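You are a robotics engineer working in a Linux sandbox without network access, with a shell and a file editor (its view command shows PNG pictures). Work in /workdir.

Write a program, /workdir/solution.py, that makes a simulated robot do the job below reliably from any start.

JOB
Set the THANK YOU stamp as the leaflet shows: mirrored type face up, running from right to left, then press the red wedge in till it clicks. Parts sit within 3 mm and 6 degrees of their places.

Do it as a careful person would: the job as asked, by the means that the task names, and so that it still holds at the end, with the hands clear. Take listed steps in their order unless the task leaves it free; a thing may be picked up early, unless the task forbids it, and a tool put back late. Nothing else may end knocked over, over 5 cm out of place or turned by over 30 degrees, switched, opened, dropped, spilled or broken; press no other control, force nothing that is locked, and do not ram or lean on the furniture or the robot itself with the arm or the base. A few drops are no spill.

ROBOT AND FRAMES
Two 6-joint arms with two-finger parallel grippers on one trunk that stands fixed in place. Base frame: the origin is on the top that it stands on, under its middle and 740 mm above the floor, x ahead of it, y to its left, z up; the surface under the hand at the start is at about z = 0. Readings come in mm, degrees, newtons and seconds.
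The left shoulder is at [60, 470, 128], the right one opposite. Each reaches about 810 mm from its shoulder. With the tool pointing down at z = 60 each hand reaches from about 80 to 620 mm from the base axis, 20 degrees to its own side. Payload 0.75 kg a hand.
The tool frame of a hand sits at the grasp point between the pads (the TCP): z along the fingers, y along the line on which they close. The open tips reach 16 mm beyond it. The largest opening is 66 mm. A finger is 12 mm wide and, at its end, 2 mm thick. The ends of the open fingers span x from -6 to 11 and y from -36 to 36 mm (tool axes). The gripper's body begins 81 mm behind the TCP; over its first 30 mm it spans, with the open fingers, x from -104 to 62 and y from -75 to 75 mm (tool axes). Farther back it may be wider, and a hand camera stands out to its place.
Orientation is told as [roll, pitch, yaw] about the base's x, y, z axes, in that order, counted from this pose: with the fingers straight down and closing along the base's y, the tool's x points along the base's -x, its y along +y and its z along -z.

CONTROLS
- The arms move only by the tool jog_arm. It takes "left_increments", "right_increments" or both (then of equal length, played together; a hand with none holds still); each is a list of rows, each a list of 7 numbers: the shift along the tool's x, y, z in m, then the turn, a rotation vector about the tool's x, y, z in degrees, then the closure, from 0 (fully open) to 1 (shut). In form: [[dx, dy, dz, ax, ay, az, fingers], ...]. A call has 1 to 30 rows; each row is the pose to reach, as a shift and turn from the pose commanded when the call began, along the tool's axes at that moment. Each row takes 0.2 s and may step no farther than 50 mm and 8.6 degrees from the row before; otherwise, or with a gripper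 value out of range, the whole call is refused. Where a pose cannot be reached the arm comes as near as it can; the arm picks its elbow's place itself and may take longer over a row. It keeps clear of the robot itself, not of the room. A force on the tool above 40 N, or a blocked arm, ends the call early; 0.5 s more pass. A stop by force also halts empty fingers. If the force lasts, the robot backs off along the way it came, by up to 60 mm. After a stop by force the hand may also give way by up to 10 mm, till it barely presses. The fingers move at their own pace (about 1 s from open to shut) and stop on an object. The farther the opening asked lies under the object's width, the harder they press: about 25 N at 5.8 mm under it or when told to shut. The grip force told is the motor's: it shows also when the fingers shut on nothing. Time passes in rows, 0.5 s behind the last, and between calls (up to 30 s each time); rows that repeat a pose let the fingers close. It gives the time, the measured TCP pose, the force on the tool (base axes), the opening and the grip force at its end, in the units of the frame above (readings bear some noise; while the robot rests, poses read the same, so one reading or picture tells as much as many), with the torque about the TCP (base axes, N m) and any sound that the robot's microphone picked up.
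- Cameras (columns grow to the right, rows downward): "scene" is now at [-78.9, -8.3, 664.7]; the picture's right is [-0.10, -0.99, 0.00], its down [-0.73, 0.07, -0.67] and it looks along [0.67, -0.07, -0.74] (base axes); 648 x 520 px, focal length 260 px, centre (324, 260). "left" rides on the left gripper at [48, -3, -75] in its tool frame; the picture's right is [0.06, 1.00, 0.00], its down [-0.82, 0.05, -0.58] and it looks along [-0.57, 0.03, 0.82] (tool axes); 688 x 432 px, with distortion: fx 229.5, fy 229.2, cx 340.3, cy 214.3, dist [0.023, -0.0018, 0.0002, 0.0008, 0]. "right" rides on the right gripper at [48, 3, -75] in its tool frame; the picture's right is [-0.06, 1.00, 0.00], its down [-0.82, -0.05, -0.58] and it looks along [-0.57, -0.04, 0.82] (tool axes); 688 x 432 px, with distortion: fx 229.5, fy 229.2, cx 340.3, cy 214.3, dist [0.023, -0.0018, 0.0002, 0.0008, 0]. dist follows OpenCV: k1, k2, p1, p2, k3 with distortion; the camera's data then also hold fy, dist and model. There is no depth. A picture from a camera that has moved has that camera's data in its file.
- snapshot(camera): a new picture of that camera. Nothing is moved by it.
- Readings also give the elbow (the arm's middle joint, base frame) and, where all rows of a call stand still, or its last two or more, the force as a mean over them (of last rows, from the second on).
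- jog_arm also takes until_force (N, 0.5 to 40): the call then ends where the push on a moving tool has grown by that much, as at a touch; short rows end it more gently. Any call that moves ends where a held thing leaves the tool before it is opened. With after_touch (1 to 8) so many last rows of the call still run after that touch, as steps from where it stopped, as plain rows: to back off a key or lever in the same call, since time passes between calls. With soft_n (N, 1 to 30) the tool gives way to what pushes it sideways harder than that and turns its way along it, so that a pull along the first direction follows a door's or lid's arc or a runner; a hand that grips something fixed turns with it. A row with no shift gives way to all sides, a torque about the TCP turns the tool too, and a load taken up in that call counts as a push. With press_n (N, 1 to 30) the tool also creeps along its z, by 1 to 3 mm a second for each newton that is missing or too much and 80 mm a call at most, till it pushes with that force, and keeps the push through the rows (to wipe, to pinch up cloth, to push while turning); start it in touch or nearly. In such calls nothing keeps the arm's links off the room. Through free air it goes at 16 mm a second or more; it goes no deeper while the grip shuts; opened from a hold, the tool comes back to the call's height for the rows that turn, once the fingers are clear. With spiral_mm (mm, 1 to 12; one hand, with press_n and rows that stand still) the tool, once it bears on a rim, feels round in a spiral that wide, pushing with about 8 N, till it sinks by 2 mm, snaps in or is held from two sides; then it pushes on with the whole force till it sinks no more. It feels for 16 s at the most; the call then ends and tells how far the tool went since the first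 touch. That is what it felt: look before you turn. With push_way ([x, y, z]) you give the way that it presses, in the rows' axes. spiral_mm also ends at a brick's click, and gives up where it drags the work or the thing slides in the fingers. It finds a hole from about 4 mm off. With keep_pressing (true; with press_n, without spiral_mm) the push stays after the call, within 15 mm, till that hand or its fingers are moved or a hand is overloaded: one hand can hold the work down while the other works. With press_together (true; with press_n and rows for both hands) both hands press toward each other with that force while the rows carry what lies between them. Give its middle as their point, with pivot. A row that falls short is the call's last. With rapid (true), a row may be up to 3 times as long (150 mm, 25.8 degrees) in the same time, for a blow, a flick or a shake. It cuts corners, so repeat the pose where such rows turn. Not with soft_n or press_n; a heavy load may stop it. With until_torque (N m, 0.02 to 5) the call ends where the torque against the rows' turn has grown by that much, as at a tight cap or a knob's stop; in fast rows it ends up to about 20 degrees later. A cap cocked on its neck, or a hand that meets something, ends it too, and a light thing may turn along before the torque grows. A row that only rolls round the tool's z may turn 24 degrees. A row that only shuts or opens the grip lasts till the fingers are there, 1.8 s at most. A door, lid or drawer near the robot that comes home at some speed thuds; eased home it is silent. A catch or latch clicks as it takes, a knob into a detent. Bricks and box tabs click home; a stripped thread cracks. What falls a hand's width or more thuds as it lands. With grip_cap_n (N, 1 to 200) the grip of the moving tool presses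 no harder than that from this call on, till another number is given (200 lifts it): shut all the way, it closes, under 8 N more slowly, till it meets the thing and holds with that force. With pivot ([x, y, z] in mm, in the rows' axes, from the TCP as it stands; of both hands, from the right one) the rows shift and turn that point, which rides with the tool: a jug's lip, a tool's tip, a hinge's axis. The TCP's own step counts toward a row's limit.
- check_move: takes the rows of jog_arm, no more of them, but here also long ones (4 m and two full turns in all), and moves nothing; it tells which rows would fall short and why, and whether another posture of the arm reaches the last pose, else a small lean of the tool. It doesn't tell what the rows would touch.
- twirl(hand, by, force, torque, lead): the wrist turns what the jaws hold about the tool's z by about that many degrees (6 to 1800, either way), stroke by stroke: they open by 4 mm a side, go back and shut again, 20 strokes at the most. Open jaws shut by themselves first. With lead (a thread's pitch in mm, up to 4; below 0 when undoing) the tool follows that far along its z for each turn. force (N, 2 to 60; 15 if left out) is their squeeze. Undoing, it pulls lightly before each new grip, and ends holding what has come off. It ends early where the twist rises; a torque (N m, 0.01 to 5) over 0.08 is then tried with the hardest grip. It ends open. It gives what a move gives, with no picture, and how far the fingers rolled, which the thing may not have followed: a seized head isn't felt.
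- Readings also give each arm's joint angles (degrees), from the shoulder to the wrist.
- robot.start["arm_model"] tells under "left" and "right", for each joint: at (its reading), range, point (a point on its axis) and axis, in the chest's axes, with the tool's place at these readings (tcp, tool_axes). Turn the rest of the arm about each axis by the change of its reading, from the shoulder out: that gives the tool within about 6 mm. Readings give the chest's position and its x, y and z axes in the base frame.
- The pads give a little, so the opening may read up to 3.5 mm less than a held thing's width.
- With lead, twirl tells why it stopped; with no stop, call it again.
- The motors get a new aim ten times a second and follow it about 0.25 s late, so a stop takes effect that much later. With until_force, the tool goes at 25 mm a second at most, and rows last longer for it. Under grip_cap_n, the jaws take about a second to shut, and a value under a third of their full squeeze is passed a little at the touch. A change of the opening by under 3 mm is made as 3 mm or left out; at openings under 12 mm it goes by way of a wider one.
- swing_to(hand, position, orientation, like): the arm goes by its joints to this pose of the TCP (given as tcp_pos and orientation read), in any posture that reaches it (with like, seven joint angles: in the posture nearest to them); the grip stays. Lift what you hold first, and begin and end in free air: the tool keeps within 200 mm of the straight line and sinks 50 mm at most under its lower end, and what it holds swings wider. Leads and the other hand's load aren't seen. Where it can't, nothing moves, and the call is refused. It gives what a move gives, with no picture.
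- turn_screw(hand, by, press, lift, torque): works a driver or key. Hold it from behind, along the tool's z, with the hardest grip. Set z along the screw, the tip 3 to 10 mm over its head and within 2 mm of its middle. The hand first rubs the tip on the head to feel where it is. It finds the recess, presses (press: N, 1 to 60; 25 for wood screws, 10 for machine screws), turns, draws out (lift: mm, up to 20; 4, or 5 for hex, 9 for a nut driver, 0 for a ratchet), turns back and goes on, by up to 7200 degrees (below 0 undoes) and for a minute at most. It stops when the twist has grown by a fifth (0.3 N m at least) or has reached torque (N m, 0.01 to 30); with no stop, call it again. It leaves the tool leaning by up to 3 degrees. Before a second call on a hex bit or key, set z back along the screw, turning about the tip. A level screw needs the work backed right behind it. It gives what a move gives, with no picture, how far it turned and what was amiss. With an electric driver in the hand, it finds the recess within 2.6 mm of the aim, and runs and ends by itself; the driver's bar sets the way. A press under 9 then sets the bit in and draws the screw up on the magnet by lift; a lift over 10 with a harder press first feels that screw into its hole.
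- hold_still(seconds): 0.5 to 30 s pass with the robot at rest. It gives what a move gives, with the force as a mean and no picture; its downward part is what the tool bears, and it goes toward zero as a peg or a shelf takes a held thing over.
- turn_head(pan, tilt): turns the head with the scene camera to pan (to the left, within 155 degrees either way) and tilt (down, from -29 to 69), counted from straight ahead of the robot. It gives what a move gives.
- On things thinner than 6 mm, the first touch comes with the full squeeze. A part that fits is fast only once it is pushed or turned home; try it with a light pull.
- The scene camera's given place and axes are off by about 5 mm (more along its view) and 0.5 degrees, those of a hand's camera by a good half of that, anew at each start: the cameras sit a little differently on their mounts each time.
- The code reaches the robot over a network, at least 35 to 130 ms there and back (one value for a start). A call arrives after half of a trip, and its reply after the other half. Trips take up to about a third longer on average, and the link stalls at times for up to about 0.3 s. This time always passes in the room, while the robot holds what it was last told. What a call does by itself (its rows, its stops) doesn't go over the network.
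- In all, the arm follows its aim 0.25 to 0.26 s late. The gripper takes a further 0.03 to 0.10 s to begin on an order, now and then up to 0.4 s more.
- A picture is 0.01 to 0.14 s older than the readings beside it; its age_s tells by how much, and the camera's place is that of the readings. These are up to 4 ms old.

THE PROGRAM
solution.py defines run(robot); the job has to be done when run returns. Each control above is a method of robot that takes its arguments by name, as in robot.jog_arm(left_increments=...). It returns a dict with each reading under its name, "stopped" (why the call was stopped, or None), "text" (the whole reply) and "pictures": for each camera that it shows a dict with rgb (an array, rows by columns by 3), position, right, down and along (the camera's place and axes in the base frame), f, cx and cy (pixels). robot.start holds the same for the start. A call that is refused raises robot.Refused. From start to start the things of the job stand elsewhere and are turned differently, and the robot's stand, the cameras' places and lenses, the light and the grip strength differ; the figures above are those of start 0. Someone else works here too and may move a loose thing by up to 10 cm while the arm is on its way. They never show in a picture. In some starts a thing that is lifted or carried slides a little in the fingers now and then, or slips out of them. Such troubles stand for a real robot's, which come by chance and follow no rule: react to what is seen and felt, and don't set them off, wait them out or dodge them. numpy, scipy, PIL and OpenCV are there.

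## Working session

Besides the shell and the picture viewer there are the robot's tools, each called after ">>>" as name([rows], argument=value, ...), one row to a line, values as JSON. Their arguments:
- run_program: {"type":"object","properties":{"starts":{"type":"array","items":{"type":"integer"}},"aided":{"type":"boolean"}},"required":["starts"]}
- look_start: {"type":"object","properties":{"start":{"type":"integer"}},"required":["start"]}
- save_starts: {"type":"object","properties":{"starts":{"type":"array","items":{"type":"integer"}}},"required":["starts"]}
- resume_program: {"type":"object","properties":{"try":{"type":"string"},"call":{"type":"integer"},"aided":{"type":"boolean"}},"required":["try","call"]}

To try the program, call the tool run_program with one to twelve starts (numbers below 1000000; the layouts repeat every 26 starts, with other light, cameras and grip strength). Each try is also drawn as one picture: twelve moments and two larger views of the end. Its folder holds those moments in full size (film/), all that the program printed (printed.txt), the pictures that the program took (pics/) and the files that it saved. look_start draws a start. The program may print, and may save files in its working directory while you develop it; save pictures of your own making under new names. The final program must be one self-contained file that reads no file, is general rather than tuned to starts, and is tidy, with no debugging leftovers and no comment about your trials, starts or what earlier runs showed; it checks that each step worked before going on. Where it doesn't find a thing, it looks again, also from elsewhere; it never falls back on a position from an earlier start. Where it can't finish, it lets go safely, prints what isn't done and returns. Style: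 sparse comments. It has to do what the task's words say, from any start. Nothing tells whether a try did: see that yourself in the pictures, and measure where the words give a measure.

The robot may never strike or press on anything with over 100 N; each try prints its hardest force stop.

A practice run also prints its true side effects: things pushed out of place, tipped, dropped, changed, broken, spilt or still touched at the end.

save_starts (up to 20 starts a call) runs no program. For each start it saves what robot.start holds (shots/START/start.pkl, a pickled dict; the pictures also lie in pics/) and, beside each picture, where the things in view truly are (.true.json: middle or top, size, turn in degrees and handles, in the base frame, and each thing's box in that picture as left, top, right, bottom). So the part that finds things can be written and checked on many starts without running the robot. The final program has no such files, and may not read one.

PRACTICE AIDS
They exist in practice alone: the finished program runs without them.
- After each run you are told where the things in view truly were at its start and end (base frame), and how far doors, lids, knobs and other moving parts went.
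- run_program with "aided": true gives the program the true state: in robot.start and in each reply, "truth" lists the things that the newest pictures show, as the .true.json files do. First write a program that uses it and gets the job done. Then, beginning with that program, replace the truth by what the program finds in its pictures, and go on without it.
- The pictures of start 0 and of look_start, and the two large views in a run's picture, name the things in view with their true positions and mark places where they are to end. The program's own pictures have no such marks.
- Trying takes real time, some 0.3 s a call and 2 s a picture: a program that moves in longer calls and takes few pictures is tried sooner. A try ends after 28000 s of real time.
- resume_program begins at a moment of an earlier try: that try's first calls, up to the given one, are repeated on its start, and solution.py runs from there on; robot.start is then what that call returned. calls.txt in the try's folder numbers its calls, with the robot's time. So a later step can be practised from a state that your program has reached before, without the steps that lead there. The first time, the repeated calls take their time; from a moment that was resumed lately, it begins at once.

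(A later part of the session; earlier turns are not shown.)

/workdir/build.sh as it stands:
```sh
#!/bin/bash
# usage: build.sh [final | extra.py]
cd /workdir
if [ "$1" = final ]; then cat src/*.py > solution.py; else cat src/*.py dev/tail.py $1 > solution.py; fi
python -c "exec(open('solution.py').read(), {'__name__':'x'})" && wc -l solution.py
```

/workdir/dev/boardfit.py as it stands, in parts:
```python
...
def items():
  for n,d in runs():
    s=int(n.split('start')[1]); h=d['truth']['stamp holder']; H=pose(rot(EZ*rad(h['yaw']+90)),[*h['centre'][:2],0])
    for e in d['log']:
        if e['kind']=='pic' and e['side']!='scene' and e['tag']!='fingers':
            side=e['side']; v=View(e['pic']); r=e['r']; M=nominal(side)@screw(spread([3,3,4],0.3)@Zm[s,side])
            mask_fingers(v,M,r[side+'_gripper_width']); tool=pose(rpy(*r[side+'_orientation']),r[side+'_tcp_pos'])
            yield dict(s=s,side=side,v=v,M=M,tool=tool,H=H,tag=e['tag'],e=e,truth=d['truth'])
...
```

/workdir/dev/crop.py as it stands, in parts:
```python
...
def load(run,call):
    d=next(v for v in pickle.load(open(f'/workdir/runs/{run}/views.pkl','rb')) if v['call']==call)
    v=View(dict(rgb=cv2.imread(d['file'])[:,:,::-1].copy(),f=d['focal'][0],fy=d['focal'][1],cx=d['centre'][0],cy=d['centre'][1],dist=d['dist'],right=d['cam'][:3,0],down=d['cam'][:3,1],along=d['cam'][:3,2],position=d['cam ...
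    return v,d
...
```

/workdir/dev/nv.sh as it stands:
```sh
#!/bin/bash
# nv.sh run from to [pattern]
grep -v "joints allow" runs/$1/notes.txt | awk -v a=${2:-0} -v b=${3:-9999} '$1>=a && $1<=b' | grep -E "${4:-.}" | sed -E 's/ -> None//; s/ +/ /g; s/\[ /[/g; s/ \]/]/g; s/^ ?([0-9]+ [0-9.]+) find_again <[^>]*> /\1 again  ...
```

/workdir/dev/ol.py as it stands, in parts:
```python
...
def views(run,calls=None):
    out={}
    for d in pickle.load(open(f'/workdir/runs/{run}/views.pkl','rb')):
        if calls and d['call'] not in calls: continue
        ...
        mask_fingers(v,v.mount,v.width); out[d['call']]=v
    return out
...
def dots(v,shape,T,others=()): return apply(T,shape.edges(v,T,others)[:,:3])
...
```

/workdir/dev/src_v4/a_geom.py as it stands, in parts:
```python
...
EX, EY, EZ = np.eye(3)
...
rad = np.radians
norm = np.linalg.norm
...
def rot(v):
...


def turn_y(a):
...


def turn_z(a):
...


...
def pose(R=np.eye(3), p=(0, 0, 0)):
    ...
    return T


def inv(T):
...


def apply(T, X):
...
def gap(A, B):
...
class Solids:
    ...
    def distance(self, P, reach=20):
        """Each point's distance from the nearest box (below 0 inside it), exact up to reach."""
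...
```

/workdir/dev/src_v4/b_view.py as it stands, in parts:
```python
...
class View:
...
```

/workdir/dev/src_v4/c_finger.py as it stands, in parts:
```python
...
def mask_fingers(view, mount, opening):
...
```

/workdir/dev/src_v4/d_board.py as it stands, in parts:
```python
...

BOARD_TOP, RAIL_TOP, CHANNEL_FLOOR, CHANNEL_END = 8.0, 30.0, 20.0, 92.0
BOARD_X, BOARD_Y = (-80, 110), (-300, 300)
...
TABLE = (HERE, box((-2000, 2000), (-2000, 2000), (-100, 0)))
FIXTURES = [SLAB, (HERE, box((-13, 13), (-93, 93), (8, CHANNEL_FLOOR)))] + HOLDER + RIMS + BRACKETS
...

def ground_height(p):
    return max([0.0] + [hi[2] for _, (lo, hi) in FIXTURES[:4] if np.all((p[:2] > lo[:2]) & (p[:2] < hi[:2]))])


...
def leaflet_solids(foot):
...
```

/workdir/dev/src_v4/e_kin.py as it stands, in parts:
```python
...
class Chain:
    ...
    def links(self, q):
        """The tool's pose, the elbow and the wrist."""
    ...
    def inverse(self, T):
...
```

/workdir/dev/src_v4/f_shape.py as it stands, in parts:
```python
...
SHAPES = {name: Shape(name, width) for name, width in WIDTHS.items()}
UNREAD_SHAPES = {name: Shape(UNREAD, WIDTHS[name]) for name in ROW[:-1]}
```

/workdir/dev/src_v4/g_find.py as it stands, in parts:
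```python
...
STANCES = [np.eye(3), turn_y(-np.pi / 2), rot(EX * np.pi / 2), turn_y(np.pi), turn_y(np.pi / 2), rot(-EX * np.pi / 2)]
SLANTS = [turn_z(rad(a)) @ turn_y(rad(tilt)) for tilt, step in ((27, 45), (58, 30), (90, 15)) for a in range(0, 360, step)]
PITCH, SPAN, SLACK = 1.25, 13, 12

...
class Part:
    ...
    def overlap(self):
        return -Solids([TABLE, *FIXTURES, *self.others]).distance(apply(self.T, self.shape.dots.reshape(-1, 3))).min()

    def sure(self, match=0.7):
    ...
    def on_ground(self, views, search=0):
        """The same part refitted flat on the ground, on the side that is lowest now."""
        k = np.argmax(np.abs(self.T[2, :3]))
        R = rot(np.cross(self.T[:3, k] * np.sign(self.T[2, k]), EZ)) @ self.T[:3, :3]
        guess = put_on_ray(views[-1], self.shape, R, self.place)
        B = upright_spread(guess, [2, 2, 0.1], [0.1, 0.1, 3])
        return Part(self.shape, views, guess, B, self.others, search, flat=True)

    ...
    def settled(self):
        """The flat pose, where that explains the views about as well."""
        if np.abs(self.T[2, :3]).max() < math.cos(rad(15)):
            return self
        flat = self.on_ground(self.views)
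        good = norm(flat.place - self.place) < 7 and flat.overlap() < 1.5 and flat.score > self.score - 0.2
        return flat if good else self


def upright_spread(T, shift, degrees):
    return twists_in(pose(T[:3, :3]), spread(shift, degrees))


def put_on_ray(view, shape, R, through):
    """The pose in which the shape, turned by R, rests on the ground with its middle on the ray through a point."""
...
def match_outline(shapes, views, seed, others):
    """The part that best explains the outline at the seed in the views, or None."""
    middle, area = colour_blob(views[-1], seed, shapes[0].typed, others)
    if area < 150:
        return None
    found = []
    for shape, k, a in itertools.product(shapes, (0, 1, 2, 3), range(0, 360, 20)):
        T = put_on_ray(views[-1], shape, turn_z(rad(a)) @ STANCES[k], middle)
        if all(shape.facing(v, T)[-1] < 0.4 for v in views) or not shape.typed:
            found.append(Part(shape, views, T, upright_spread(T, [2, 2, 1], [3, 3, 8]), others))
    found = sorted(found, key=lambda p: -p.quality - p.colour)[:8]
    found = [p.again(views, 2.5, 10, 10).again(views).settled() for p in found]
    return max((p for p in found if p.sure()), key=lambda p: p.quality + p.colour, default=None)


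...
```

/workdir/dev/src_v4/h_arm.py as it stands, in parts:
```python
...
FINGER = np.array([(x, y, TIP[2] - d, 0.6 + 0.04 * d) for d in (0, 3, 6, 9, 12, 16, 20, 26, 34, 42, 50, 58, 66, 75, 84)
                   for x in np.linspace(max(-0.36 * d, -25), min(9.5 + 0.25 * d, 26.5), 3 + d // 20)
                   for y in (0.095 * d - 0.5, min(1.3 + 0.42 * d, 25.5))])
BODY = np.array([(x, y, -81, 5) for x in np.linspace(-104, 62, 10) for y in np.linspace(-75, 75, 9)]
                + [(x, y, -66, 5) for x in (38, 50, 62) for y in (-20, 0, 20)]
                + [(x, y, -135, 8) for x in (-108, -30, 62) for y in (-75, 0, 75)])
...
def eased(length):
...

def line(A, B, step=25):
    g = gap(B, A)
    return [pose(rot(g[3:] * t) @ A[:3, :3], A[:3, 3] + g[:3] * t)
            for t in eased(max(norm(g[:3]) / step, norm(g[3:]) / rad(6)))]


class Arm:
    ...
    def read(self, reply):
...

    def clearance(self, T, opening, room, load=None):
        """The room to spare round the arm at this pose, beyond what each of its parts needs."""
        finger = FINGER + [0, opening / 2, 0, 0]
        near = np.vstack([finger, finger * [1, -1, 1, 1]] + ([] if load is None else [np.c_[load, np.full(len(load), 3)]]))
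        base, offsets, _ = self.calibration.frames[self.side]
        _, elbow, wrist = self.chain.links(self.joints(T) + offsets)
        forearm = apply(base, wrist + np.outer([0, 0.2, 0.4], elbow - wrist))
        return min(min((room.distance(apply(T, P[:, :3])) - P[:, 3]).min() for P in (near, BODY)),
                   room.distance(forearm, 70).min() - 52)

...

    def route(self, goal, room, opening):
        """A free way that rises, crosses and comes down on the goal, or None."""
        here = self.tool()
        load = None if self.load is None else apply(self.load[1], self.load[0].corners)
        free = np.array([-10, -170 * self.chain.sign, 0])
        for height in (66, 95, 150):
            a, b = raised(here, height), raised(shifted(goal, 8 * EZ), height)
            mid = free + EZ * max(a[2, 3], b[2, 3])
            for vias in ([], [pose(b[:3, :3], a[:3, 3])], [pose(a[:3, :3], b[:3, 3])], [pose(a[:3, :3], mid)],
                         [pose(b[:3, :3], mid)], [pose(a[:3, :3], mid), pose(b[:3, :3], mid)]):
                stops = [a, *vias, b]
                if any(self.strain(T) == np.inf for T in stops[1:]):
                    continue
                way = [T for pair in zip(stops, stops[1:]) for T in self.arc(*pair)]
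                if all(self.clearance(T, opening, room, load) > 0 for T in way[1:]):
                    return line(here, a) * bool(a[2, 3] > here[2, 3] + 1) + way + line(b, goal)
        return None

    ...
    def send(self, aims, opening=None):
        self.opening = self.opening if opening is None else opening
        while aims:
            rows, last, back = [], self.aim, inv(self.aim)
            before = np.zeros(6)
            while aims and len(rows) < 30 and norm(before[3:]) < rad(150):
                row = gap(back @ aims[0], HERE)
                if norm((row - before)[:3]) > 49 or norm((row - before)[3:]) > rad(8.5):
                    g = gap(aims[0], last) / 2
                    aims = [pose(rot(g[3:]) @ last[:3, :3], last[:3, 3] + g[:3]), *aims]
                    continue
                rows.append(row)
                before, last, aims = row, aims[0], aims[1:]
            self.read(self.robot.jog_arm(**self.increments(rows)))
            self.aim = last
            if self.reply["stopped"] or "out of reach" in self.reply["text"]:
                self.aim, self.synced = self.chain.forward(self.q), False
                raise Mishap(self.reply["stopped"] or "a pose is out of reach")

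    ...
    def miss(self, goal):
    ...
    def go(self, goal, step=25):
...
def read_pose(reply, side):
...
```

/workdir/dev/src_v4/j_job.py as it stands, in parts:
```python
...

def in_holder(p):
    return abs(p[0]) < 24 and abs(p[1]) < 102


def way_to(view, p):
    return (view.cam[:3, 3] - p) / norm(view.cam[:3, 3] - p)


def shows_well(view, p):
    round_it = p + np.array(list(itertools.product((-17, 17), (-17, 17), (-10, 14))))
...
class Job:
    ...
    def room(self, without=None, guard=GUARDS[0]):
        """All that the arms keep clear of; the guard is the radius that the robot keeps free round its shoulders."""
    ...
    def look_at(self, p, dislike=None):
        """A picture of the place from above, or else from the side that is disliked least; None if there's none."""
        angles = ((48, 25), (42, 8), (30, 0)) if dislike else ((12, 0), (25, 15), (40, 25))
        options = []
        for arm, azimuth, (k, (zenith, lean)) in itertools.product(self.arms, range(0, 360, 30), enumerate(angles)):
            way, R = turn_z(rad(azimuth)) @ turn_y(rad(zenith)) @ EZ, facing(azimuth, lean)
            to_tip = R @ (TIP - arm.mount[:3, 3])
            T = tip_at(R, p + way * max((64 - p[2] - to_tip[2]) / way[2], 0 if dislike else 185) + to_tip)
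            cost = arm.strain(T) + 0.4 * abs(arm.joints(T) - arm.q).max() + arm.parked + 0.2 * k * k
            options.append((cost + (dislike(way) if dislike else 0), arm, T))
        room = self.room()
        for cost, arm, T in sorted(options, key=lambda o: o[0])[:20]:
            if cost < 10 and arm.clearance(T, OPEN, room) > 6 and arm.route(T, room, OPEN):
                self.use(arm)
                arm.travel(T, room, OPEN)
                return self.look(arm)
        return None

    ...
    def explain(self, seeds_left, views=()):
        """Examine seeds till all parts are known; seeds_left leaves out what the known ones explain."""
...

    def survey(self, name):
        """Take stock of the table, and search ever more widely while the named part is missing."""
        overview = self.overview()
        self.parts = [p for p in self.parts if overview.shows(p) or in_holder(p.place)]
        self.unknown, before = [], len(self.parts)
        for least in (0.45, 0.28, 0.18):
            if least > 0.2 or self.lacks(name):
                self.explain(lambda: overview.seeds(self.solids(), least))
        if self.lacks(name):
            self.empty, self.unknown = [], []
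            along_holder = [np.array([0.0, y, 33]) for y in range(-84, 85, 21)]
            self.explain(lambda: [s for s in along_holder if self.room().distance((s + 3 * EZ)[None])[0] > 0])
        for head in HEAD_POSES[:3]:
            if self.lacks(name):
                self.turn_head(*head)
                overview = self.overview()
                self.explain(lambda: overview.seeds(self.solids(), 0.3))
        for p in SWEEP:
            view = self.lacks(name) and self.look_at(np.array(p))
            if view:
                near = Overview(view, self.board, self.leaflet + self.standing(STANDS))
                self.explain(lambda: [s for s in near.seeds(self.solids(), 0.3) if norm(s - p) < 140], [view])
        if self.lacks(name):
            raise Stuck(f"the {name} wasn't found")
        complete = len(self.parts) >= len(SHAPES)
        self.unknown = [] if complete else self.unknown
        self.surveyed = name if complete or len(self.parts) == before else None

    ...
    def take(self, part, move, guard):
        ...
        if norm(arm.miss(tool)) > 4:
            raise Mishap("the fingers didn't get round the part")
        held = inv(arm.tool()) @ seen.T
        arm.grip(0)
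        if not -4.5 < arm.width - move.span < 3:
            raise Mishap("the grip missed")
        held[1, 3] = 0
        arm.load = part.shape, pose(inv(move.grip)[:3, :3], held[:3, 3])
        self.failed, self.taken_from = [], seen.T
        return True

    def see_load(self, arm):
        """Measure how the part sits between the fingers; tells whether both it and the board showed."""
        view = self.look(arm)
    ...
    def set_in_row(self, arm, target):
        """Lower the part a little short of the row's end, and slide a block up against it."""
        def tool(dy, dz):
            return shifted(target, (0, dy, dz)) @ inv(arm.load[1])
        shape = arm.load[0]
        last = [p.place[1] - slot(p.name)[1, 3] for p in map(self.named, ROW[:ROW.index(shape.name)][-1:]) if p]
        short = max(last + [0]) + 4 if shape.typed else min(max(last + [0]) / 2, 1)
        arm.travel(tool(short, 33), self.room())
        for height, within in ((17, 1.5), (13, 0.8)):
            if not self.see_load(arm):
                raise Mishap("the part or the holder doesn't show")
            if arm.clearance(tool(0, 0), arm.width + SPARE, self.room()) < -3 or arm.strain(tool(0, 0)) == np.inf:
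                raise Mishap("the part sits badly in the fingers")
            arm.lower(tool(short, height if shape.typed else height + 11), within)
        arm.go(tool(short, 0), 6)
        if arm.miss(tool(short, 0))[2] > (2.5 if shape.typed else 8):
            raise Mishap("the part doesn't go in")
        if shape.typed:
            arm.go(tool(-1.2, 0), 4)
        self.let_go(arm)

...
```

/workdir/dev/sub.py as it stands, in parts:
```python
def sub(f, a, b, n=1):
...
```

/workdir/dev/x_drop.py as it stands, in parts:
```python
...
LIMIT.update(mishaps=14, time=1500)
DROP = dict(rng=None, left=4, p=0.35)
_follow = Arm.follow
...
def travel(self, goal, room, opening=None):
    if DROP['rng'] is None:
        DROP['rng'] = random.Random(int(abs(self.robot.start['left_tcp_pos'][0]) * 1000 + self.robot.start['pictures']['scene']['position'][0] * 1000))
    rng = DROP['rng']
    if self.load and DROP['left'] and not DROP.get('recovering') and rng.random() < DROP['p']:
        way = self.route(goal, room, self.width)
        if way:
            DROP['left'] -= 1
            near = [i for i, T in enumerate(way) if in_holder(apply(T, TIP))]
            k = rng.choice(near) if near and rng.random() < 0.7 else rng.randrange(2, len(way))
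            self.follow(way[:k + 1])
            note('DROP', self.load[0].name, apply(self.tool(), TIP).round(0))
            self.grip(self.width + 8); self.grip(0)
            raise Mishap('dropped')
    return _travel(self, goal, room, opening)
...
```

```bash
cd /workdir; python - <<'E'
import sys; sys.path.insert(0,'dev')
from sub import sub
sub('src/d_board.py','BOARD_TOP, RAIL_TOP, CHANNEL_FLOOR, CHANNEL_END = 8.0, 30.0, 20.0, 92.0','BOARD_TOP, RAIL_TOP, TYPE_TOP, CHANNEL_FLOOR, CHANNEL_END = 8.0, 30.0, 45.0, 20.0, 92.0')
sub('src/d_board.py','''def ground_height(p):
''','''def in_holder(p):
    return abs(p[0]) < 24 and abs(p[1]) < 102


def ground_height(p):
    """The level on which a part with its middle at p rests."""
    if in_holder(p) and p[2] > TYPE_TOP + 5:
        return TYPE_TOP
''')
sub('src/j_job.py','''def in_holder(p):
    return abs(p[0]) < 24 and abs(p[1]) < 102


''','')
sub('src/g_find.py','''        k = np.argmax(np.abs(self.T[2, :3]))
        R = rot(np.cross(self.T[:3, k] * np.sign(self.T[2, k]), EZ)) @ self.T[:3, :3]
        guess = put_on_ray(views[-1], self.shape, R, self.place)
''','''        guess = put_on_ray(views[-1], self.shape, levelled(self.T), self.place)
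''')
sub('src/g_find.py','''        if np.abs(self.T[2, :3]).max() < math.cos(rad(15)):
''','''        if tilt(self.T) > 15:
''')
sub('src/g_find.py','''def upright_spread(''','''def tilt(T):
    """By how many degrees a part is off lying flat on one of its sides."""
    return math.degrees(math.acos(min(1, np.abs(T[2, :3]).max())))


def levelled(T):
    k = np.argmax(np.abs(T[2, :3]))
    return rot(np.cross(T[:3, k] * np.sign(T[2, k]), EZ)) @ T[:3, :3]


def upright_spread(''')
sub('src/g_find.py','''SLANTS = [turn_z(rad(a)) @ turn_y(rad(tilt)) for tilt, step in ((27, 45), (58, 30), (90, 15)) for a in range(0, 360, step)]
''','''SLANTS = [turn_z(rad(a)) @ turn_y(rad(b)) for b, step in ((27, 45), (58, 30), (90, 15)) for a in range(0, 360, step)]
LYING = [turn_z(rad(a)) @ R for R in STANCES[:4] for a in range(0, 360, 20)]
ON_EDGE = [turn_y(rad(a)) @ R for R in (turn_z(np.pi / 2), STANCES[0], STANCES[2], STANCES[5])
           for a in range(0, 360, 18) if a % 90]
''')
sub('src/g_find.py','''    for shape, k, a in itertools.product(shapes, (0, 1, 2, 3), range(0, 360, 20)):
        T = put_on_ray(views[-1], shape, turn_z(rad(a)) @ STANCES[k], middle)
''','''    for shape, R in itertools.product(shapes, LYING + ON_EDGE if in_holder(seed) else LYING):
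        T = put_on_ray(views[-1], shape, R, middle)
''')
sub('src/j_job.py','''max((64 - p[2] - to_tip[2]) / way[2], 0 if dislike else 185)''','''max((max(64 - p[2], 31) - to_tip[2]) / way[2], 0 if dislike else 185)''')
sub('src/j_job.py','''            along_holder = [np.array([0.0, y, 33]) for y in range(-84, 85, 21)]
            self.explain(lambda: [s for s in along_holder if self.room().distance((s + 3 * EZ)[None])[0] > 0])
''','''            self.explain(self.along_holder)
''')
sub('src/j_job.py','''    def survey(self, name):
''','''    def along_holder(self):
        """Seeds in the channel and, where it is filled, on top of the type."""
        P = np.array([(0.0, y, 33) for y in range(-84, 85, 21)])
        return P + np.outer(self.room().distance(P + 3 * EZ) <= 0, 24 * EZ)

    def survey(self, name):
''')
sub('src/j_job.py','''        self.failed, self.taken_from = [], seen.T
''','''        self.failed, self.taken_from = [], seen.T
        if in_holder(seen.place) and 3 < tilt(seen.T) < 25:
            # A block that is canted in the channel would lift the holder with it.
            arm.go(pose(levelled(seen.T), seen.place + 5 * EZ) @ inv(arm.load[1]), 2)
''')
sub('src/j_job.py','''        arm.go(tool(short, 0), 6)
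        if arm.miss(tool(short, 0))[2] > (2.5 if shape.typed else 8):
''','''        arm.go(tool(short, 0), 6)
        if arm.miss(tool(short, 0))[2] > 2 and arm.push < 5:
            arm.go(tool(short, -2), 4)
        if arm.miss(tool(short, 0))[2] > (2.5 if shape.typed else 8):
''')
E
cat > dev/t20.py <<'E'
import sys,glob,pickle,time
sys.path.insert(0,'/workdir/dev')
from crop import load
exec(''.join(open(f).read() for f in sorted(glob.glob('/workdir/src/*.py'))))
np.set_printoptions(precision=1,suppress=True,linewidth=170)
def view(run,c):
    v0,d=load(run,c); v=View.__new__(View); v.__dict__=v0.__dict__; mask_fingers(v,d['mount'],d['width']); return v,d
for run,calls,seed in (('025_start4',(94,97,99,102),(-2.7,-59.7,32.5)),('025_start11',(113,116,118,120),(-1.8,-55,32.5))):
    V=[view(run,c) for c in calls]; d=V[0][1]
    others=[(T,SHAPES[n].box) for n,T in d['parts'].items()]
    print(run,d['truth']['H'])
    for k in (2,3,4):
        t=time.time(); p=match_outline([UNREAD_SHAPES['H']],[v for v,_ in V[:k]],np.array(seed),others)
        print(k,p and (p.place,p.T[:3,2],round(p.quality,2),round(p.colour,2),round(p.overlap(),1)),round(time.time()-t,1))
E
OMP_NUM_THREADS=1 python dev/t20.py
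```

```text
025_start4 (array([ -1., -61.,  36.]), 91.0, 141)
2 None 1.1
3 (array([ -1.1, -61.6,  35.5]), array([-0.6, -0. , -0.8]), np.float64(0.47), np.float64(0.99), np.float64(0.3)) 1.2
4 (array([ -1.1, -61.6,  35.6]), array([-0.6, -0. , -0.8]), np.float64(0.49), np.float64(0.99), np.float64(0.0)) 1.4
025_start11 (array([ -1. , -58. ,  35.5]), -91.0, 148)
2 (array([ -0.8, -58.5,  35.4]), array([ 0.5, -0. , -0.9]), np.float64(0.59), np.float64(0.99), np.float64(-0.3)) 1.0
3 (array([ -0.8, -58.5,  35.5]), array([ 0.5, -0. , -0.9]), np.float64(0.57), np.float64(0.99), np.float64(-0.3)) 1.2
4 (array([ -2. , -58.6,  35.6]), array([-0.8,  0. , -0.5]), np.float64(0.46), np.float64(0.99), np.float64(-0.1)) 1.4
```

```bash
cd /workdir; echo "LIMIT.update(mishaps=5, time=520)" > dev/x_short.py; ./build.sh dev/x_short.py
```

```text
1868 solution.py
```

>>> resume_program(try="025_start4", call=90, aided=true)

```text
start 4: the program ran to its end; ended at 673 s after 248 calls; force stops 0; side effects: none; picture: runs/026_start4/film.png
truly, at the start (base frame, mm): letter t block middle [232.0, 229.0, 20.0], turned -178.0 degrees; letter h block middle [190.0, -105.0, 20.0], turned 111.0 degrees; letter a block middle [150.0, -112.0, 20.0], turned -17.0 degrees; letter n block middle [174.0, 389.0, 12.0], turned 126.0 degrees; letter k block middle [215.0, -195.0, 20.0], turned -27.0 degrees; heart block middle [335.0, 214.0, 12.0], turned -61.0 degrees; letter y block middle [324.0, 312.0, 16.0], turned -49.0 degrees; letter o block middle [289.0, 400.0, 12.0], turned -120.0 degrees; letter u block middle [146.0, -209.0, 20.0], turned -134.0 degrees; locking wedge middle [199.0, -268.0, 7.0], turned -110.0 degrees; leaflet middle [470.0, 2.0, 133.0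], turned -90.0 degrees; letter l block middle [257.0, -156.0, 20.0], turned -87.0 degrees; stamp holder middle [202.0, 57.0, 19.0], turned -90.0 degrees; type board middle [217.0, 57.0, 8.0], turned -90.0 degrees; letter e block middle [177.0, 270.0, 20.0], turned -95.0 degrees
truly, at the end (base frame, mm): letter t block middle [203.0, -28.0, 32.0], turned -90.0 degrees; letter h block middle [203.0, -11.0, 32.0], turned 90.0 degrees; letter a block middle [202.0, 9.0, 32.0], turned -90.0 degrees; letter n block middle [203.0, 27.0, 32.0], turned -90.0 degrees; letter k block middle [200.0, -137.0, 20.0], turned -32.0 degrees; heart block middle [335.0, 214.0, 12.0], turned -61.0 degrees; letter o block middle [289.0, 400.0, 12.0], turned -120.0 degrees; letter u block middle [146.0, -210.0, 20.0], turned -134.0 degrees; locking wedge middle [199.0, -268.0, 7.0], turned -110.0 degrees; stamp holder middle [202.0, 56.0, 19.0], turned -90.0 degrees; type board middle [217.0, 56.0, 8.0], turned -90.0 degrees; letter l block middle [257.0, -157.0, 20.0], turned -87.0 degrees; letter e block middle [177.0, 269.0, 20.0], turned -95.0 degrees; leaflet middle [475.0, 1.0, 133.0], turned -89.0 degrees
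CK[0] > LIMIT['time']: raise TimeoutError('dev limit')
                                                                                         ^^^^^^^^^^^^^^^^^^^^^^^^^^^^^^^
TimeoutError: dev limit

calls 246 sim 673 real 1039 cpu 61 mishaps ['246ack (most recent call last):\n  File "solutio']
```

```bash
cd /workdir; cat > dev/moved.py <<'E'
import pickle,sys,numpy as np
for run in sys.argv[1:]:
    d=pickle.load(open(f'/workdir/runs/{run}/log.pkl','rb')); last={}; out=[]
    for i,(n,kw,r) in enumerate(d['log']):
        if r=='refused': continue
        for t in r.get('truth') or []:
            k=np.r_[t['centre'],t['yaw']]
            if t['name'] in('letter l block','letter e block','type board','leaflet','stamp holder'):
                if t['name'] not in last: last[t['name']]=k,i+1
                elif np.abs(k-last[t['name']][0]).max()>=2: out.append('%s %d..%d %s'%(t['name'],last[t['name']][1],i+1,k-last[t['name']][0])); last[t['name']]=k,i+1
                else: last[t['name']]=last[t['name']][0],i+1
    if out: print(run,'; '.join(out))
E
python dev/moved.py 026_start4 $(ls runs | grep -E '^0(18|24|25)_'); W=170 dev/nv.sh 026_start4 0 200 'examine|take|survey|MISH|clear|TEXT' | head -70
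```

```text
026_start4 leaflet 102..103 [ 5. -1.  0.  1.]
024_start24 letter l block 296..297 [ 0. -4.  0.  0.]
025_start1 stamp holder 233..234 [ 1.  3.  4. -1.]
025_start6 letter l block 59..60 [ 1. -8.  0. 16.]
 4 155.3 > survey T
 11 168.9 examine [-54.2 -166.7 20.5] -> <A [-51.8 -169. 20.5] yaw-17 tilt0 flat m0.97 q0.73 n1 | err [0.2 -0. 0.] yaw-17 tilt0> 
 13 171.3 examine [-2. -194. 20.5] -> <K [-1.5 -193.8 20.5] yaw-32 tilt0 flat m0.96 q0.69 n1 | err [0.5 -0.8 0.] yaw-32 tilt0> 
 13 171.3 examine [50.1 -211.3 20.5] -> <L [55.4 -213.1 20.5] yaw-87 tilt0 flat m0.95 q0.72 n1 | err [0.4 -1.1 0.] yaw-87 tilt0> 
 15 173.9 examine [-56.7 -266. 20.5] -> <U [-55.6 -266.1 20.5] yaw-135 tilt0 flat m0.96 q0.73 n1 | err [0.4 -1.1 0.] yaw-134 tilt0> 
 17 178.8 examine [-5.9 -319. 12.5] -> <wedge [-2.9 -325.2 7.] yaw38 tilt90 flat m0.00 q0.64 n2 | err [0.1 -1.2 -0.] yaw-110 tilt90> (1.5s)
 24 195.2 examine [124.8 156.1 12.5] -> <heart [133.2 157.8 12.5] yaw-61 tilt0 flat m0.98 q0.36 n1 | err [0.2 -0.2 -0.] yaw-61 tilt0> (0.8s)
 28 204.2 examine [119.7 254.2 12.5] -> <Y [122.5 255.6 16.7] yaw-49 tilt22 m0.96 q0.58 n2 | err [0.5 -0.4 0.2] yaw-49 tilt22> (1.5s)
 30 208.2 examine [82. 339.6 12.5] -> <O [87. 344.1 12.5] yaw63 tilt0 flat m0.96 q0.57 n1 | err [0. 0.1 -0.] yaw-120 tilt0> 
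 34 215.8 examine [-26.1 332.1 12.5] -> <N [-27.3 332.5 12.5] yaw126 tilt0 flat m0.89 q0.53 n1 | err [0.7 -0.5 -0.] yaw126 tilt0> (1.1s)
 36 219.2 examine [-24.4 213.1 20.5] -> <E [-24.6 213.3 20.5] yaw-94 tilt0 flat m0.95 q0.72 n1 | err [0.4 -0.7 0.] yaw-95 tilt0> 
 42 234.6 examine [-51.7 -141.8 20.5] (1.0s)
 49 251.5 examine [-69.1 270.2 20.5] (1.0s)
 55 268.0 examine [45.1 -194. 20.5] (1.2s)
 59 277.0 examine [-4.5 -295.7 20.5] (1.0s)
 63 287.4 examine [187.6 -273.7 12.5] (1.1s)
 65 291.8 examine [0. -84. 33.] -> <T [0.3 -84.5 32.5] yaw-90 tilt0 flat m0.96 q0.63 n1 | err [0.3 -0.5 0.] yaw-90 tilt0> 
 65 291.8 examine [0. -63. 33.] -> <T [0.2 -84.6 32.5] yaw-90 tilt0 flat m0.96 q0.65 n1 | err [0.2 -0.6 0.] yaw-90 tilt0> (0.9s)
 73 317.2 examine [0. -42. 33.] (4.1s)
 78 332.1 examine [0. -21. 33.] (2.3s)
 80 335.7 examine [0. 0. 33.] (1.0s)
 87 356.3 examine [0. 21. 33.] (2.2s)
 89 360.2 examine [0. 42. 33.] (0.7s)
 91 363.5 examine [0. 63. 33.] (0.8s)
 95 372.7 examine [0. 84. 33.] (0.9s)
 95 372.7 > survey H
102 388.2 examine [-51.7 -139.3 20.5] (0.8s)
107 401.6 examine [290.7 -331.5 12.5] (0.7s)
109 406.0 examine [192.6 -276.2 12.5] 
115 420.4 examine [-68.8 317. 12.5] (0.8s)
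120 434.8 examine [47.6 -191.5 20.5] (0.8s)
122 437.9 examine [84.8 -206.4 20.5] 
126 446.6 examine [-4.5 -295.7 20.5] (0.8s)
135 474.3 examine [0. -84. 57.] (3.3s)
137 480.4 examine [0. -63. 33.] -> <unread block [-0.9 -61.3 35.6] yaw90 tilt141 m0.00 q0.55 n2> (1.4s)
137 480.4 > take <unread block [-0.9 -61.3 35.6] yaw90 tilt141 m0.00 q0.55 n2> <left ('unread block', 'left', 0, 75, 0.4, 3) cost78.3 open24 aside [-54. -45. 19.8] az120 
144 500.4 took True 
151 509.5 > take <unread block [-54.9 -46.7 19.8] yaw121 tilt90 flat m0.00 q0.45 n1> <left ('unread block', 'left', 0, 189) cost48.7 open37 aside [66. 90. 17.8] az-90 lea
158 523.3 took True 
166 538.6 > take <unread block [64.9 89.9 17.8] yaw20 tilt90 flat m0.00 q0.64 n1> <left ('unread block', 'left', 0, 4) cost13.6 open36 aside [-54. 90. 20.5] az180 lean0> 
168 545.3 took False 
168 545.3 > survey H
170 551.3 > take <H [64.4 89.1 17.8] yaw-130 tilt90 flat m0.85 q0.50 n1 | err [0.4 -0.9 -0.2] yaw94 tilt90> <left ('H', 'left', 0, 60) cost13.6 open36 aside [-54. 90. 20.
177 564.4 took True 
184 576.4 > take <H [-54. 89.8 20.5] yaw-31 tilt0 flat m0.94 q0.65 n1 | err [-0. -0.2 0.] yaw150 tilt0> <left ('H', 'left', 0, 0) cost0.9 open36 FINAL [0. -66.7 32.5] az-
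192 589.9 took True 
```

```bash
cd /workdir; W=170 dev/nv.sh 026_start4 95 108; python - <<'E'
import pickle,glob
exec(''.join(open(f).read() for f in sorted(glob.glob('/workdir/src/*.py'))))
np.set_printoptions(precision=1,suppress=True,linewidth=170)
d=pickle.load(open('runs/026_start4/log.pkl','rb'))
for i in range(99,107):
    n,kw,r=d['log'][i]
    print(i+1,n,{k:len(v) for k,v in kw.items() if isinstance(v,list)},r['left_tcp_pos'],r['right_tcp_pos'],r['right_orientation'],r['right_elbow'],r['right_joint angles'],r['right_wrist_force'])
print([t for t in d['log'][96][2]['truth'] if t['name']=='leaflet'])
E
```

```text
 95 372.7 look_at [0. 84. 33.] -> view[-1. 191. 131.] 
 95 372.7 examine [0. 84. 33.] (0.9s)
 95 372.7 > survey H
 98 381.3 travel [-42.3 -138.1 127.] az-150 lean0 66.0 miss [0.1 0.8 1.3]  F[0.8, 0.3, 3.0] 
 99 381.3 look_at [-51.7 -139.3 20.5] None -> view[-85. -158. 203.] 
101 388.2 travel [-6.7 -135.7 80.4] az0 lean25 66.0 miss [1.1 -0.5 -0.4]  F[0.5, 1.5, 3.4] 
102 388.2 look_at [-51.7 -139.3 20.5] -> view[69. -140. 128.] 
102 388.2 examine [-51.7 -139.3 20.5] (0.8s)
104 397.8 travel [294.3 -376.2 106.7] az-90 lean25 66.0 miss [0.9 -0.7 -0.7]  F[2.2, 0.2, 3.5] 
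105 397.8 look_at [290.7 -331.5 12.5] None -> view[292. -451. 153.] 
106 401.6 travel [245.8 -361.6 80.4] az-150 lean25 66.0 miss [0.7 1.1 1.]  F[1.5, 0.6, 3.6] 
107 401.6 look False [-0. 0. 0. 0. -0. -0.]
107 401.6 look_at [290.7 -331.5 12.5] -> view[180. -395. 129.] UNPLACED 
107 401.6 examine [290.7 -331.5 12.5] (0.7s)
108 406.0 travel [144.2 -252.4 80.4] az150 lean25 66.0 miss [-1.2 0.6 0.3]  F[1.2, 0.4, 3.1] 
100 jog_arm {'right_increments': 23} [230.4, 381.0, 250.1] [194.0, -74.3, 87.1] [-2.4, -23.9, -177.1] [140.9, -322.1, 383.0] [61.2, 22.3, 0.0, 89.9, 21.8, 79.5, -127.4] [-4.2, -7.4, -0.7]
101 jog_arm {'right_increments': 3} [230.4, 381.0, 250.3] [193.9, -75.0, 78.9] [-2.3, -23.9, -176.9] [142.0, -319.9, 380.9] [61.2, 22.8, 0.0, 90.7, 21.8, 78.4, -128.1] [0.5, 1.5, 3.4]Traceback (most recent call last):
  File "<stdin>", line 7, in <module>
KeyError: 'left_tcp_pos'
```

```bash
cd /workdir; python - <<'E'
import pickle,glob
exec(''.join(open(f).read() for f in sorted(glob.glob('/workdir/src/*.py'))))
np.set_printoptions(precision=1,suppress=True,linewidth=170)
d=pickle.load(open('runs/026_start4/log.pkl','rb'))
for i in range(99,107):
    n,kw,r=d['log'][i]
    if n=='jog_arm': print(i+1,n,{k:len(v) for k,v in kw.items() if isinstance(v,list)},r['right_tcp_pos'],r['right_orientation'],r['right_elbow'],r['right_joint angles'],r['right_wrist_force'])
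print([t for t in d['log'][96][2]['truth'] if t['name']=='leaflet'])
r=d['log'][100][2]; c=Chain('right'); T=read_pose(r,'right')
L=pose(turn_z(0),(470-96.5,2,0)); room=Solids(leaflet_solids(L))
for row in d['log'][102][1]['right_increments']:
    A=T@pose(rot(rad(row[3:6])),np.array(row[:3])*1000); q=c.inverse(A); _,e,w=c.links(q)
    print(A[:3,3],'az %.0f'%np.degrees(np.arctan2(A[1,0],A[0,0])),np.degrees(q),'body %.0f finger %.0f wrist %.0f'%(room.distance(apply(A,BODY[:,:3]),99).min(),room.distance(apply(A,np.vstack([FINGER[:,:3]+[0,33,0],(FINGER[:,:3]+[0,33,0])*[1,-1,1]])),99).min(),room.distance(w[None],99).min()))
E
```

```text
100 jog_arm {'right_increments': 23} [194.0, -74.3, 87.1] [-2.4, -23.9, -177.1] [140.9, -322.1, 383.0] [61.2, 22.3, 0.0, 89.9, 21.8, 79.5, -127.4] [-4.2, -7.4, -0.7]
101 jog_arm {'right_increments': 3} [193.9, -75.0, 78.9] [-2.3, -23.9, -176.9] [142.0, -319.9, 380.9] [61.2, 22.8, 0.0, 90.7, 21.8, 78.4, -128.1] [0.5, 1.5, 3.4]
103 jog_arm {'right_increments': 30} [446.1, -231.7, 166.9] [-1.7, -22.5, 91.9] [171.9, -422.8, 408.8] [22.9, 12.1, 0.0, 88.9, 21.6, 70.2, -74.6] [-7.0, -3.4, -2.0]
104 jog_arm {'right_increments': 8} [497.6, -319.2, 106.2] [-2.6, -24.9, 92.7] [213.9, -446.1, 390.8] [8.8, 19.4, 0.0, 90.8, 26.7, 66.5, -93.5] [2.2, 0.2, 3.5]
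106 jog_arm {'right_increments': 14} [448.5, -302.4, 83.3] [-1.7, -26.3, 33.3] [136.0, -440.0, 423.0] [21.7, 4.2, 0.0, 118.1, 6.5, 31.7, -16.0] [1.5, 0.6, 3.6]
[]
[196.1 -72.1 104.2] az 4 [  61.3   20.8   88.6   21.3   80.8 -127.1] body 99 finger 99 wrist 99
[195.6 -72.6 124. ] az 4 [  61.3   19.5   86.6   21.2   83.8 -125.9] body 99 finger 99 wrist 99
[195.1 -73.1 143.7] az 4 [  61.3   18.4   84.4   21.1   86.9 -124.7] body 99 finger 99 wrist 99
[194.6 -73.6 163.4] az 4 [  61.3   17.5   81.9   21.1   90.  -123.5] body 99 finger 99 wrist 99
[193.2 -73.2 175.8] az 4 [  61.4   17.1   80.3   21.5   92.  -122.7] body 99 finger 99 wrist 99
[193.1 -73.4 179.7] az 4 [  61.4   16.9   79.7   21.5   92.6 -122.4] body 99 finger 99 wrist 99
[192.2 -74.9 174.6] az -1 [  61.7   16.    81.8   20.7   90.4 -118.3] body 99 finger 99 wrist 99
[192.  -74.1 175. ] az -8 [  62.2   14.4   83.6   20.    87.5 -111.4] body 99 finger 99 wrist 99
[191.9 -73.4 175.3] az -15 [  62.6   12.8   85.6   19.3   84.6 -104.5] body 99 finger 99 wrist 99
[191.9 -72.8 175.6] az -22 [ 63.   11.2  87.5  18.6  81.6 -97.7] body 99 finger 99 wrist 99
[192.  -72.5 175.9] az -29 [ 63.4   9.7  89.5  17.8  78.6 -90.9] body 99 finger 99 wrist 99
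[192.2 -72.2 176.1] az -35 [ 63.8   8.1  91.5  17.1  75.6 -84. ] body 99 finger 99 wrist 99
[192.4 -72.2 176.4] az -42 [ 64.2   6.5  93.5  16.4  72.5 -77.2] body 99 finger 99 wrist 99
[192.7 -72.2 176.7] az -49 [ 64.6   5.   95.6  15.7  69.4 -70.4] body 99 finger 99 wrist 99
[192.9 -72.5 176.9] az -55 [ 65.1   3.4  97.7  15.   66.2 -63.6] body 99 finger 99 wrist 99
[193.1 -72.8 177.2] az -62 [ 65.5   1.9  99.9  14.3  63.  -56.9] body 99 finger 99 wrist 99
[193.3 -73.4 177.4] az -68 [ 65.9   0.4 102.1  13.6  59.8 -50.1] body 99 finger 99 wrist 99
[193.4 -74.  177.6] az -75 [ 66.3  -1.1 104.3  12.9  56.5 -43.4] body 99 finger 99 wrist 99
[193.4 -74.8 177.7] az -81 [ 66.7  -2.6 106.5  12.2  53.2 -36.6] body 99 finger 99 wrist 99
[193.3 -75.4 177.8] az -85 [ 66.9  -3.5 107.9  11.8  51.1 -32.6] body 99 finger 99 wrist 99
[193.3 -75.6 177.8] az -86 [ 67.   -3.8 108.3  11.7  50.5 -31.3] body 99 finger 99 wrist 99
[215.4 -76.5 173.9] az -87 [ 63.7  -1.4 106.   12.7  52.3 -34.6] body 99 finger 99 wrist 99
[248.2 -86.  173.9] az -87 [ 58.7   0.2 103.8  13.8  54.6 -39.6] body 99 finger 99 wrist 99
[280.4 -98.4 174. ] az -87 [ 53.6   1.9 101.5  14.9  56.9 -44.6] body 99 finger 99 wrist 99
[ 311.7 -113.5  174.1] az -87 [ 48.6   3.5  99.3  16.   59.2 -49.6] body 99 finger 99 wrist 99
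[ 341.9 -131.3  174.1] az -87 [ 43.5   5.2  97.   17.1  61.4 -54.5] body 77 finger 76 wrist 99
[ 370.9 -151.8  174.3] az -87 [ 38.5   6.8  94.7  18.2  63.7 -59.5] body 57 finger 51 wrist 99
[ 398.2 -174.8  174.4] az -87 [ 33.4   8.5  92.5  19.3  65.9 -64.5] body 40 finger 27 wrist 99
[ 423.8 -200.2  174.5] az -87 [ 28.3  10.1  90.3  20.4  68.2 -69.5] body 24 finger 5 wrist 99
[ 447.3 -228.   174.6] az -87 [ 23.3  11.8  88.   21.6  70.4 -74.5] body 14 finger 11 wrist 99
```

```bash
cd /workdir; python - <<'E'
import sys; sys.path.insert(0,'dev')
from sub import sub
sub('src/g_find.py','''        return -Solids([TABLE, *FIXTURES, *self.others]).distance(apply(self.T, self.shape.dots.reshape(-1, 3))).min()
''','''        P = np.vstack([apply(self.T, self.shape.dots.reshape(-1, 3)), self.place])
        return -Solids([TABLE, *FIXTURES, *self.others]).distance(P).min()
''')
sub('src/h_arm.py','''    def clearance(self, T, opening, room, load=None):
        """The room to spare round the arm at this pose, beyond what each of its parts needs."""
        finger = FINGER + [0, opening / 2, 0, 0]
        near = np.vstack([finger, finger * [1, -1, 1, 1]] + ([] if load is None else [np.c_[load, np.full(len(load), 3)]]))
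''','''    def clearance(self, T, opening, room):
        """The room to spare round the arm at this pose, beyond what each of its parts needs."""
        finger = FINGER + [0, opening / 2, 0, 0]
        near = np.vstack([finger, finger * [1, -1, 1, 1]])
''')
sub('src/h_arm.py','''    def route(self, goal, room, opening):
        """A free way that rises, crosses and comes down on the goal, or None."""
        here = self.tool()
        load = None if self.load is None else apply(self.load[1], self.load[0].corners)
        free = np.array([-10, -170 * self.chain.sign, 0])
        for height in (66, 95, 150):
''','''    def is_free(self, way, opening, room, margin):
        """Whether the arm and its load get along the way; the margin narrows toward its ends."""
        for T in (T for A, B in zip(way, way[1:]) for T in (halfway(A, B), B)):
            from_ends = min(norm(gap(T, end) * [1, 1, 1, 100, 100, 100]) for end in (way[0], way[-1]))
            if self.clearance(T, opening, room) <= min(margin, 0.2 * from_ends):
                return False
            if self.load and room.distance(apply(T @ self.load[1], self.load[0].corners)).min() <= 3:
                return False
        return True

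    def route(self, goal, room, opening):
        """A free way that rises, crosses and comes down on the goal, or None."""
        here = self.tool()
        free = np.array([-10, -170 * self.chain.sign, 0])
        for margin, height in itertools.product((12, 4), (66, 95, 150)):
''')
sub('src/h_arm.py','''                if all(self.clearance(T, opening, room, load) > 0 for T in way[1:]):
''','''                if self.is_free([a, *way], opening, room, margin):
''')
sub('src/h_arm.py','''                    g = gap(aims[0], last) / 2
                    aims = [pose(rot(g[3:]) @ last[:3, :3], last[:3, 3] + g[:3]), *aims]
''','''                    aims = [halfway(last, aims[0]), *aims]
''')
sub('src/h_arm.py','''def line(A, B, step=25):
    g = gap(B, A)
    return [pose(rot(g[3:] * t) @ A[:3, :3], A[:3, 3] + g[:3] * t)
            for t in eased(max(norm(g[:3]) / step, norm(g[3:]) / rad(6)))]
''','''def between(A, B, t=0.5):
    g = gap(B, A) * t
    return pose(rot(g[3:]) @ A[:3, :3], A[:3, 3] + g[:3])


def line(A, B, step=25):
    g = gap(B, A)
    return [between(A, B, t) for t in eased(max(norm(g[:3]) / step, norm(g[3:]) / rad(6)))]
''')
E
sed -i 's/halfway(/between(/g' src/h_arm.py; grep -n "between" src/f_shape.py | head; export OMP_NUM_THREADS=1; cd dev; (python mock.py 0 1 2 3 4 5 6 7 8 9 10 11 12 > /tmp/m1.txt &  python mock.py 13 14 15 16 17 18 19 20 21 22 23 24 25 > /tmp/m2.txt; wait); cat /tmp/m1.txt /tmp/m2.txt
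```

```text
59:        body, between = [], []
63:                between += [sorted((n, owner[b, a]))] * len(body[-1])
64:        self.body, self.between = np.vstack(body), np.array(between)
95:        shown, pale = (facing > 0.02)[self.between], self.pale[self.between]
113:            crease = (self.normals[self.between].prod(1).sum(1) < 0.95) & (facing > 0.15)[self.between].all(1)
0 T:l5r1 K:r39r14r1 wedge:r39r15l2 12s max 2.1
1 T:l5r1 wedge:r39r15r2 13s max 5.4
2 U:r5l1 wedge:r79l15l2 19s max 12.0
3 T:l7r2 A:r39r14r1 K:r39r14r1 U:r5l1 wedge:r16l2 16s max 2.2
4 N:gl4 U:r5l1 wedge:r15l1 9s max 2.4
5 wedge:ggr56(0.4, 3)L40r15l2 18s max 12.0
6 A:r5r1 wedge:r39r15r2 12s max 5.3
7 wedge:r18l2 5s max 1.0
8 wedge:r39r16l2 9s max 2.9
9 K:r15r1 U:r6l1 wedge:r39r15l2 11s max 2.3
10 A:r16r1 wedge:r39r15l2 10s max 3.2
11 heart:l41l13l1 U:r5l1 wedge:l15l2 12s max 4.6
12 T:l6r1 wedge:r15l2 6s max 0.8
13 wedge:r16l2 5s max 0.6
14 T:r16r1 O:l13l1 U:r5l1 wedge:r15l2 8s max 0.9
15 wedge:r39r15l2 9s max 2.6
16 U:r78r48l13l1 wedge:r80l15l2 44s max 19.7
17 H:gr18(0.75, 0)L40r0 wedge:r44r15l2 15s max 7.3
18 A:r14r1 wedge:r19r2 7s max 1.3
19 K:r5r1 U:r5l1 wedge:r39r15l2 11s max 2.9
20 U:r5l1 wedge:r39r15l2 13s max 6.5
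21 U:r5l1 wedge:r15l2 6s max 0.7
22 A:gr6r1 wedge:r15r2 10s max 4.0
23 wedge:l18l2 5s max 0.8
24 N:l39l14r1 K:r18r1 wedge:r39r15l2 13s max 2.5
25 U:r6l1 wedge:r39l15l2 9s max 2.1
```

```bash
cd /workdir; sed -i 's/\bbetween(/partway(/g' src/h_arm.py; grep -n "partway" src/h_arm.py; sed -i 's/rng.random() < 0.7 else/rng.random() < 0.6 else/; s/left=4, p=0.35/left=3, p=0.25/' dev/x_drop.py; ./build.sh dev/x_drop.py
```

```text
40:def partway(A, B, t=0.5):
47:    return [partway(A, B, t) for t in eased(max(norm(g[:3]) / step, norm(g[3:]) / rad(6)))]
95:        for T in (T for A, B in zip(way, way[1:]) for T in (partway(A, B), B)):
141:                    aims = [partway(last, aims[0]), *aims]
1903 solution.py
```

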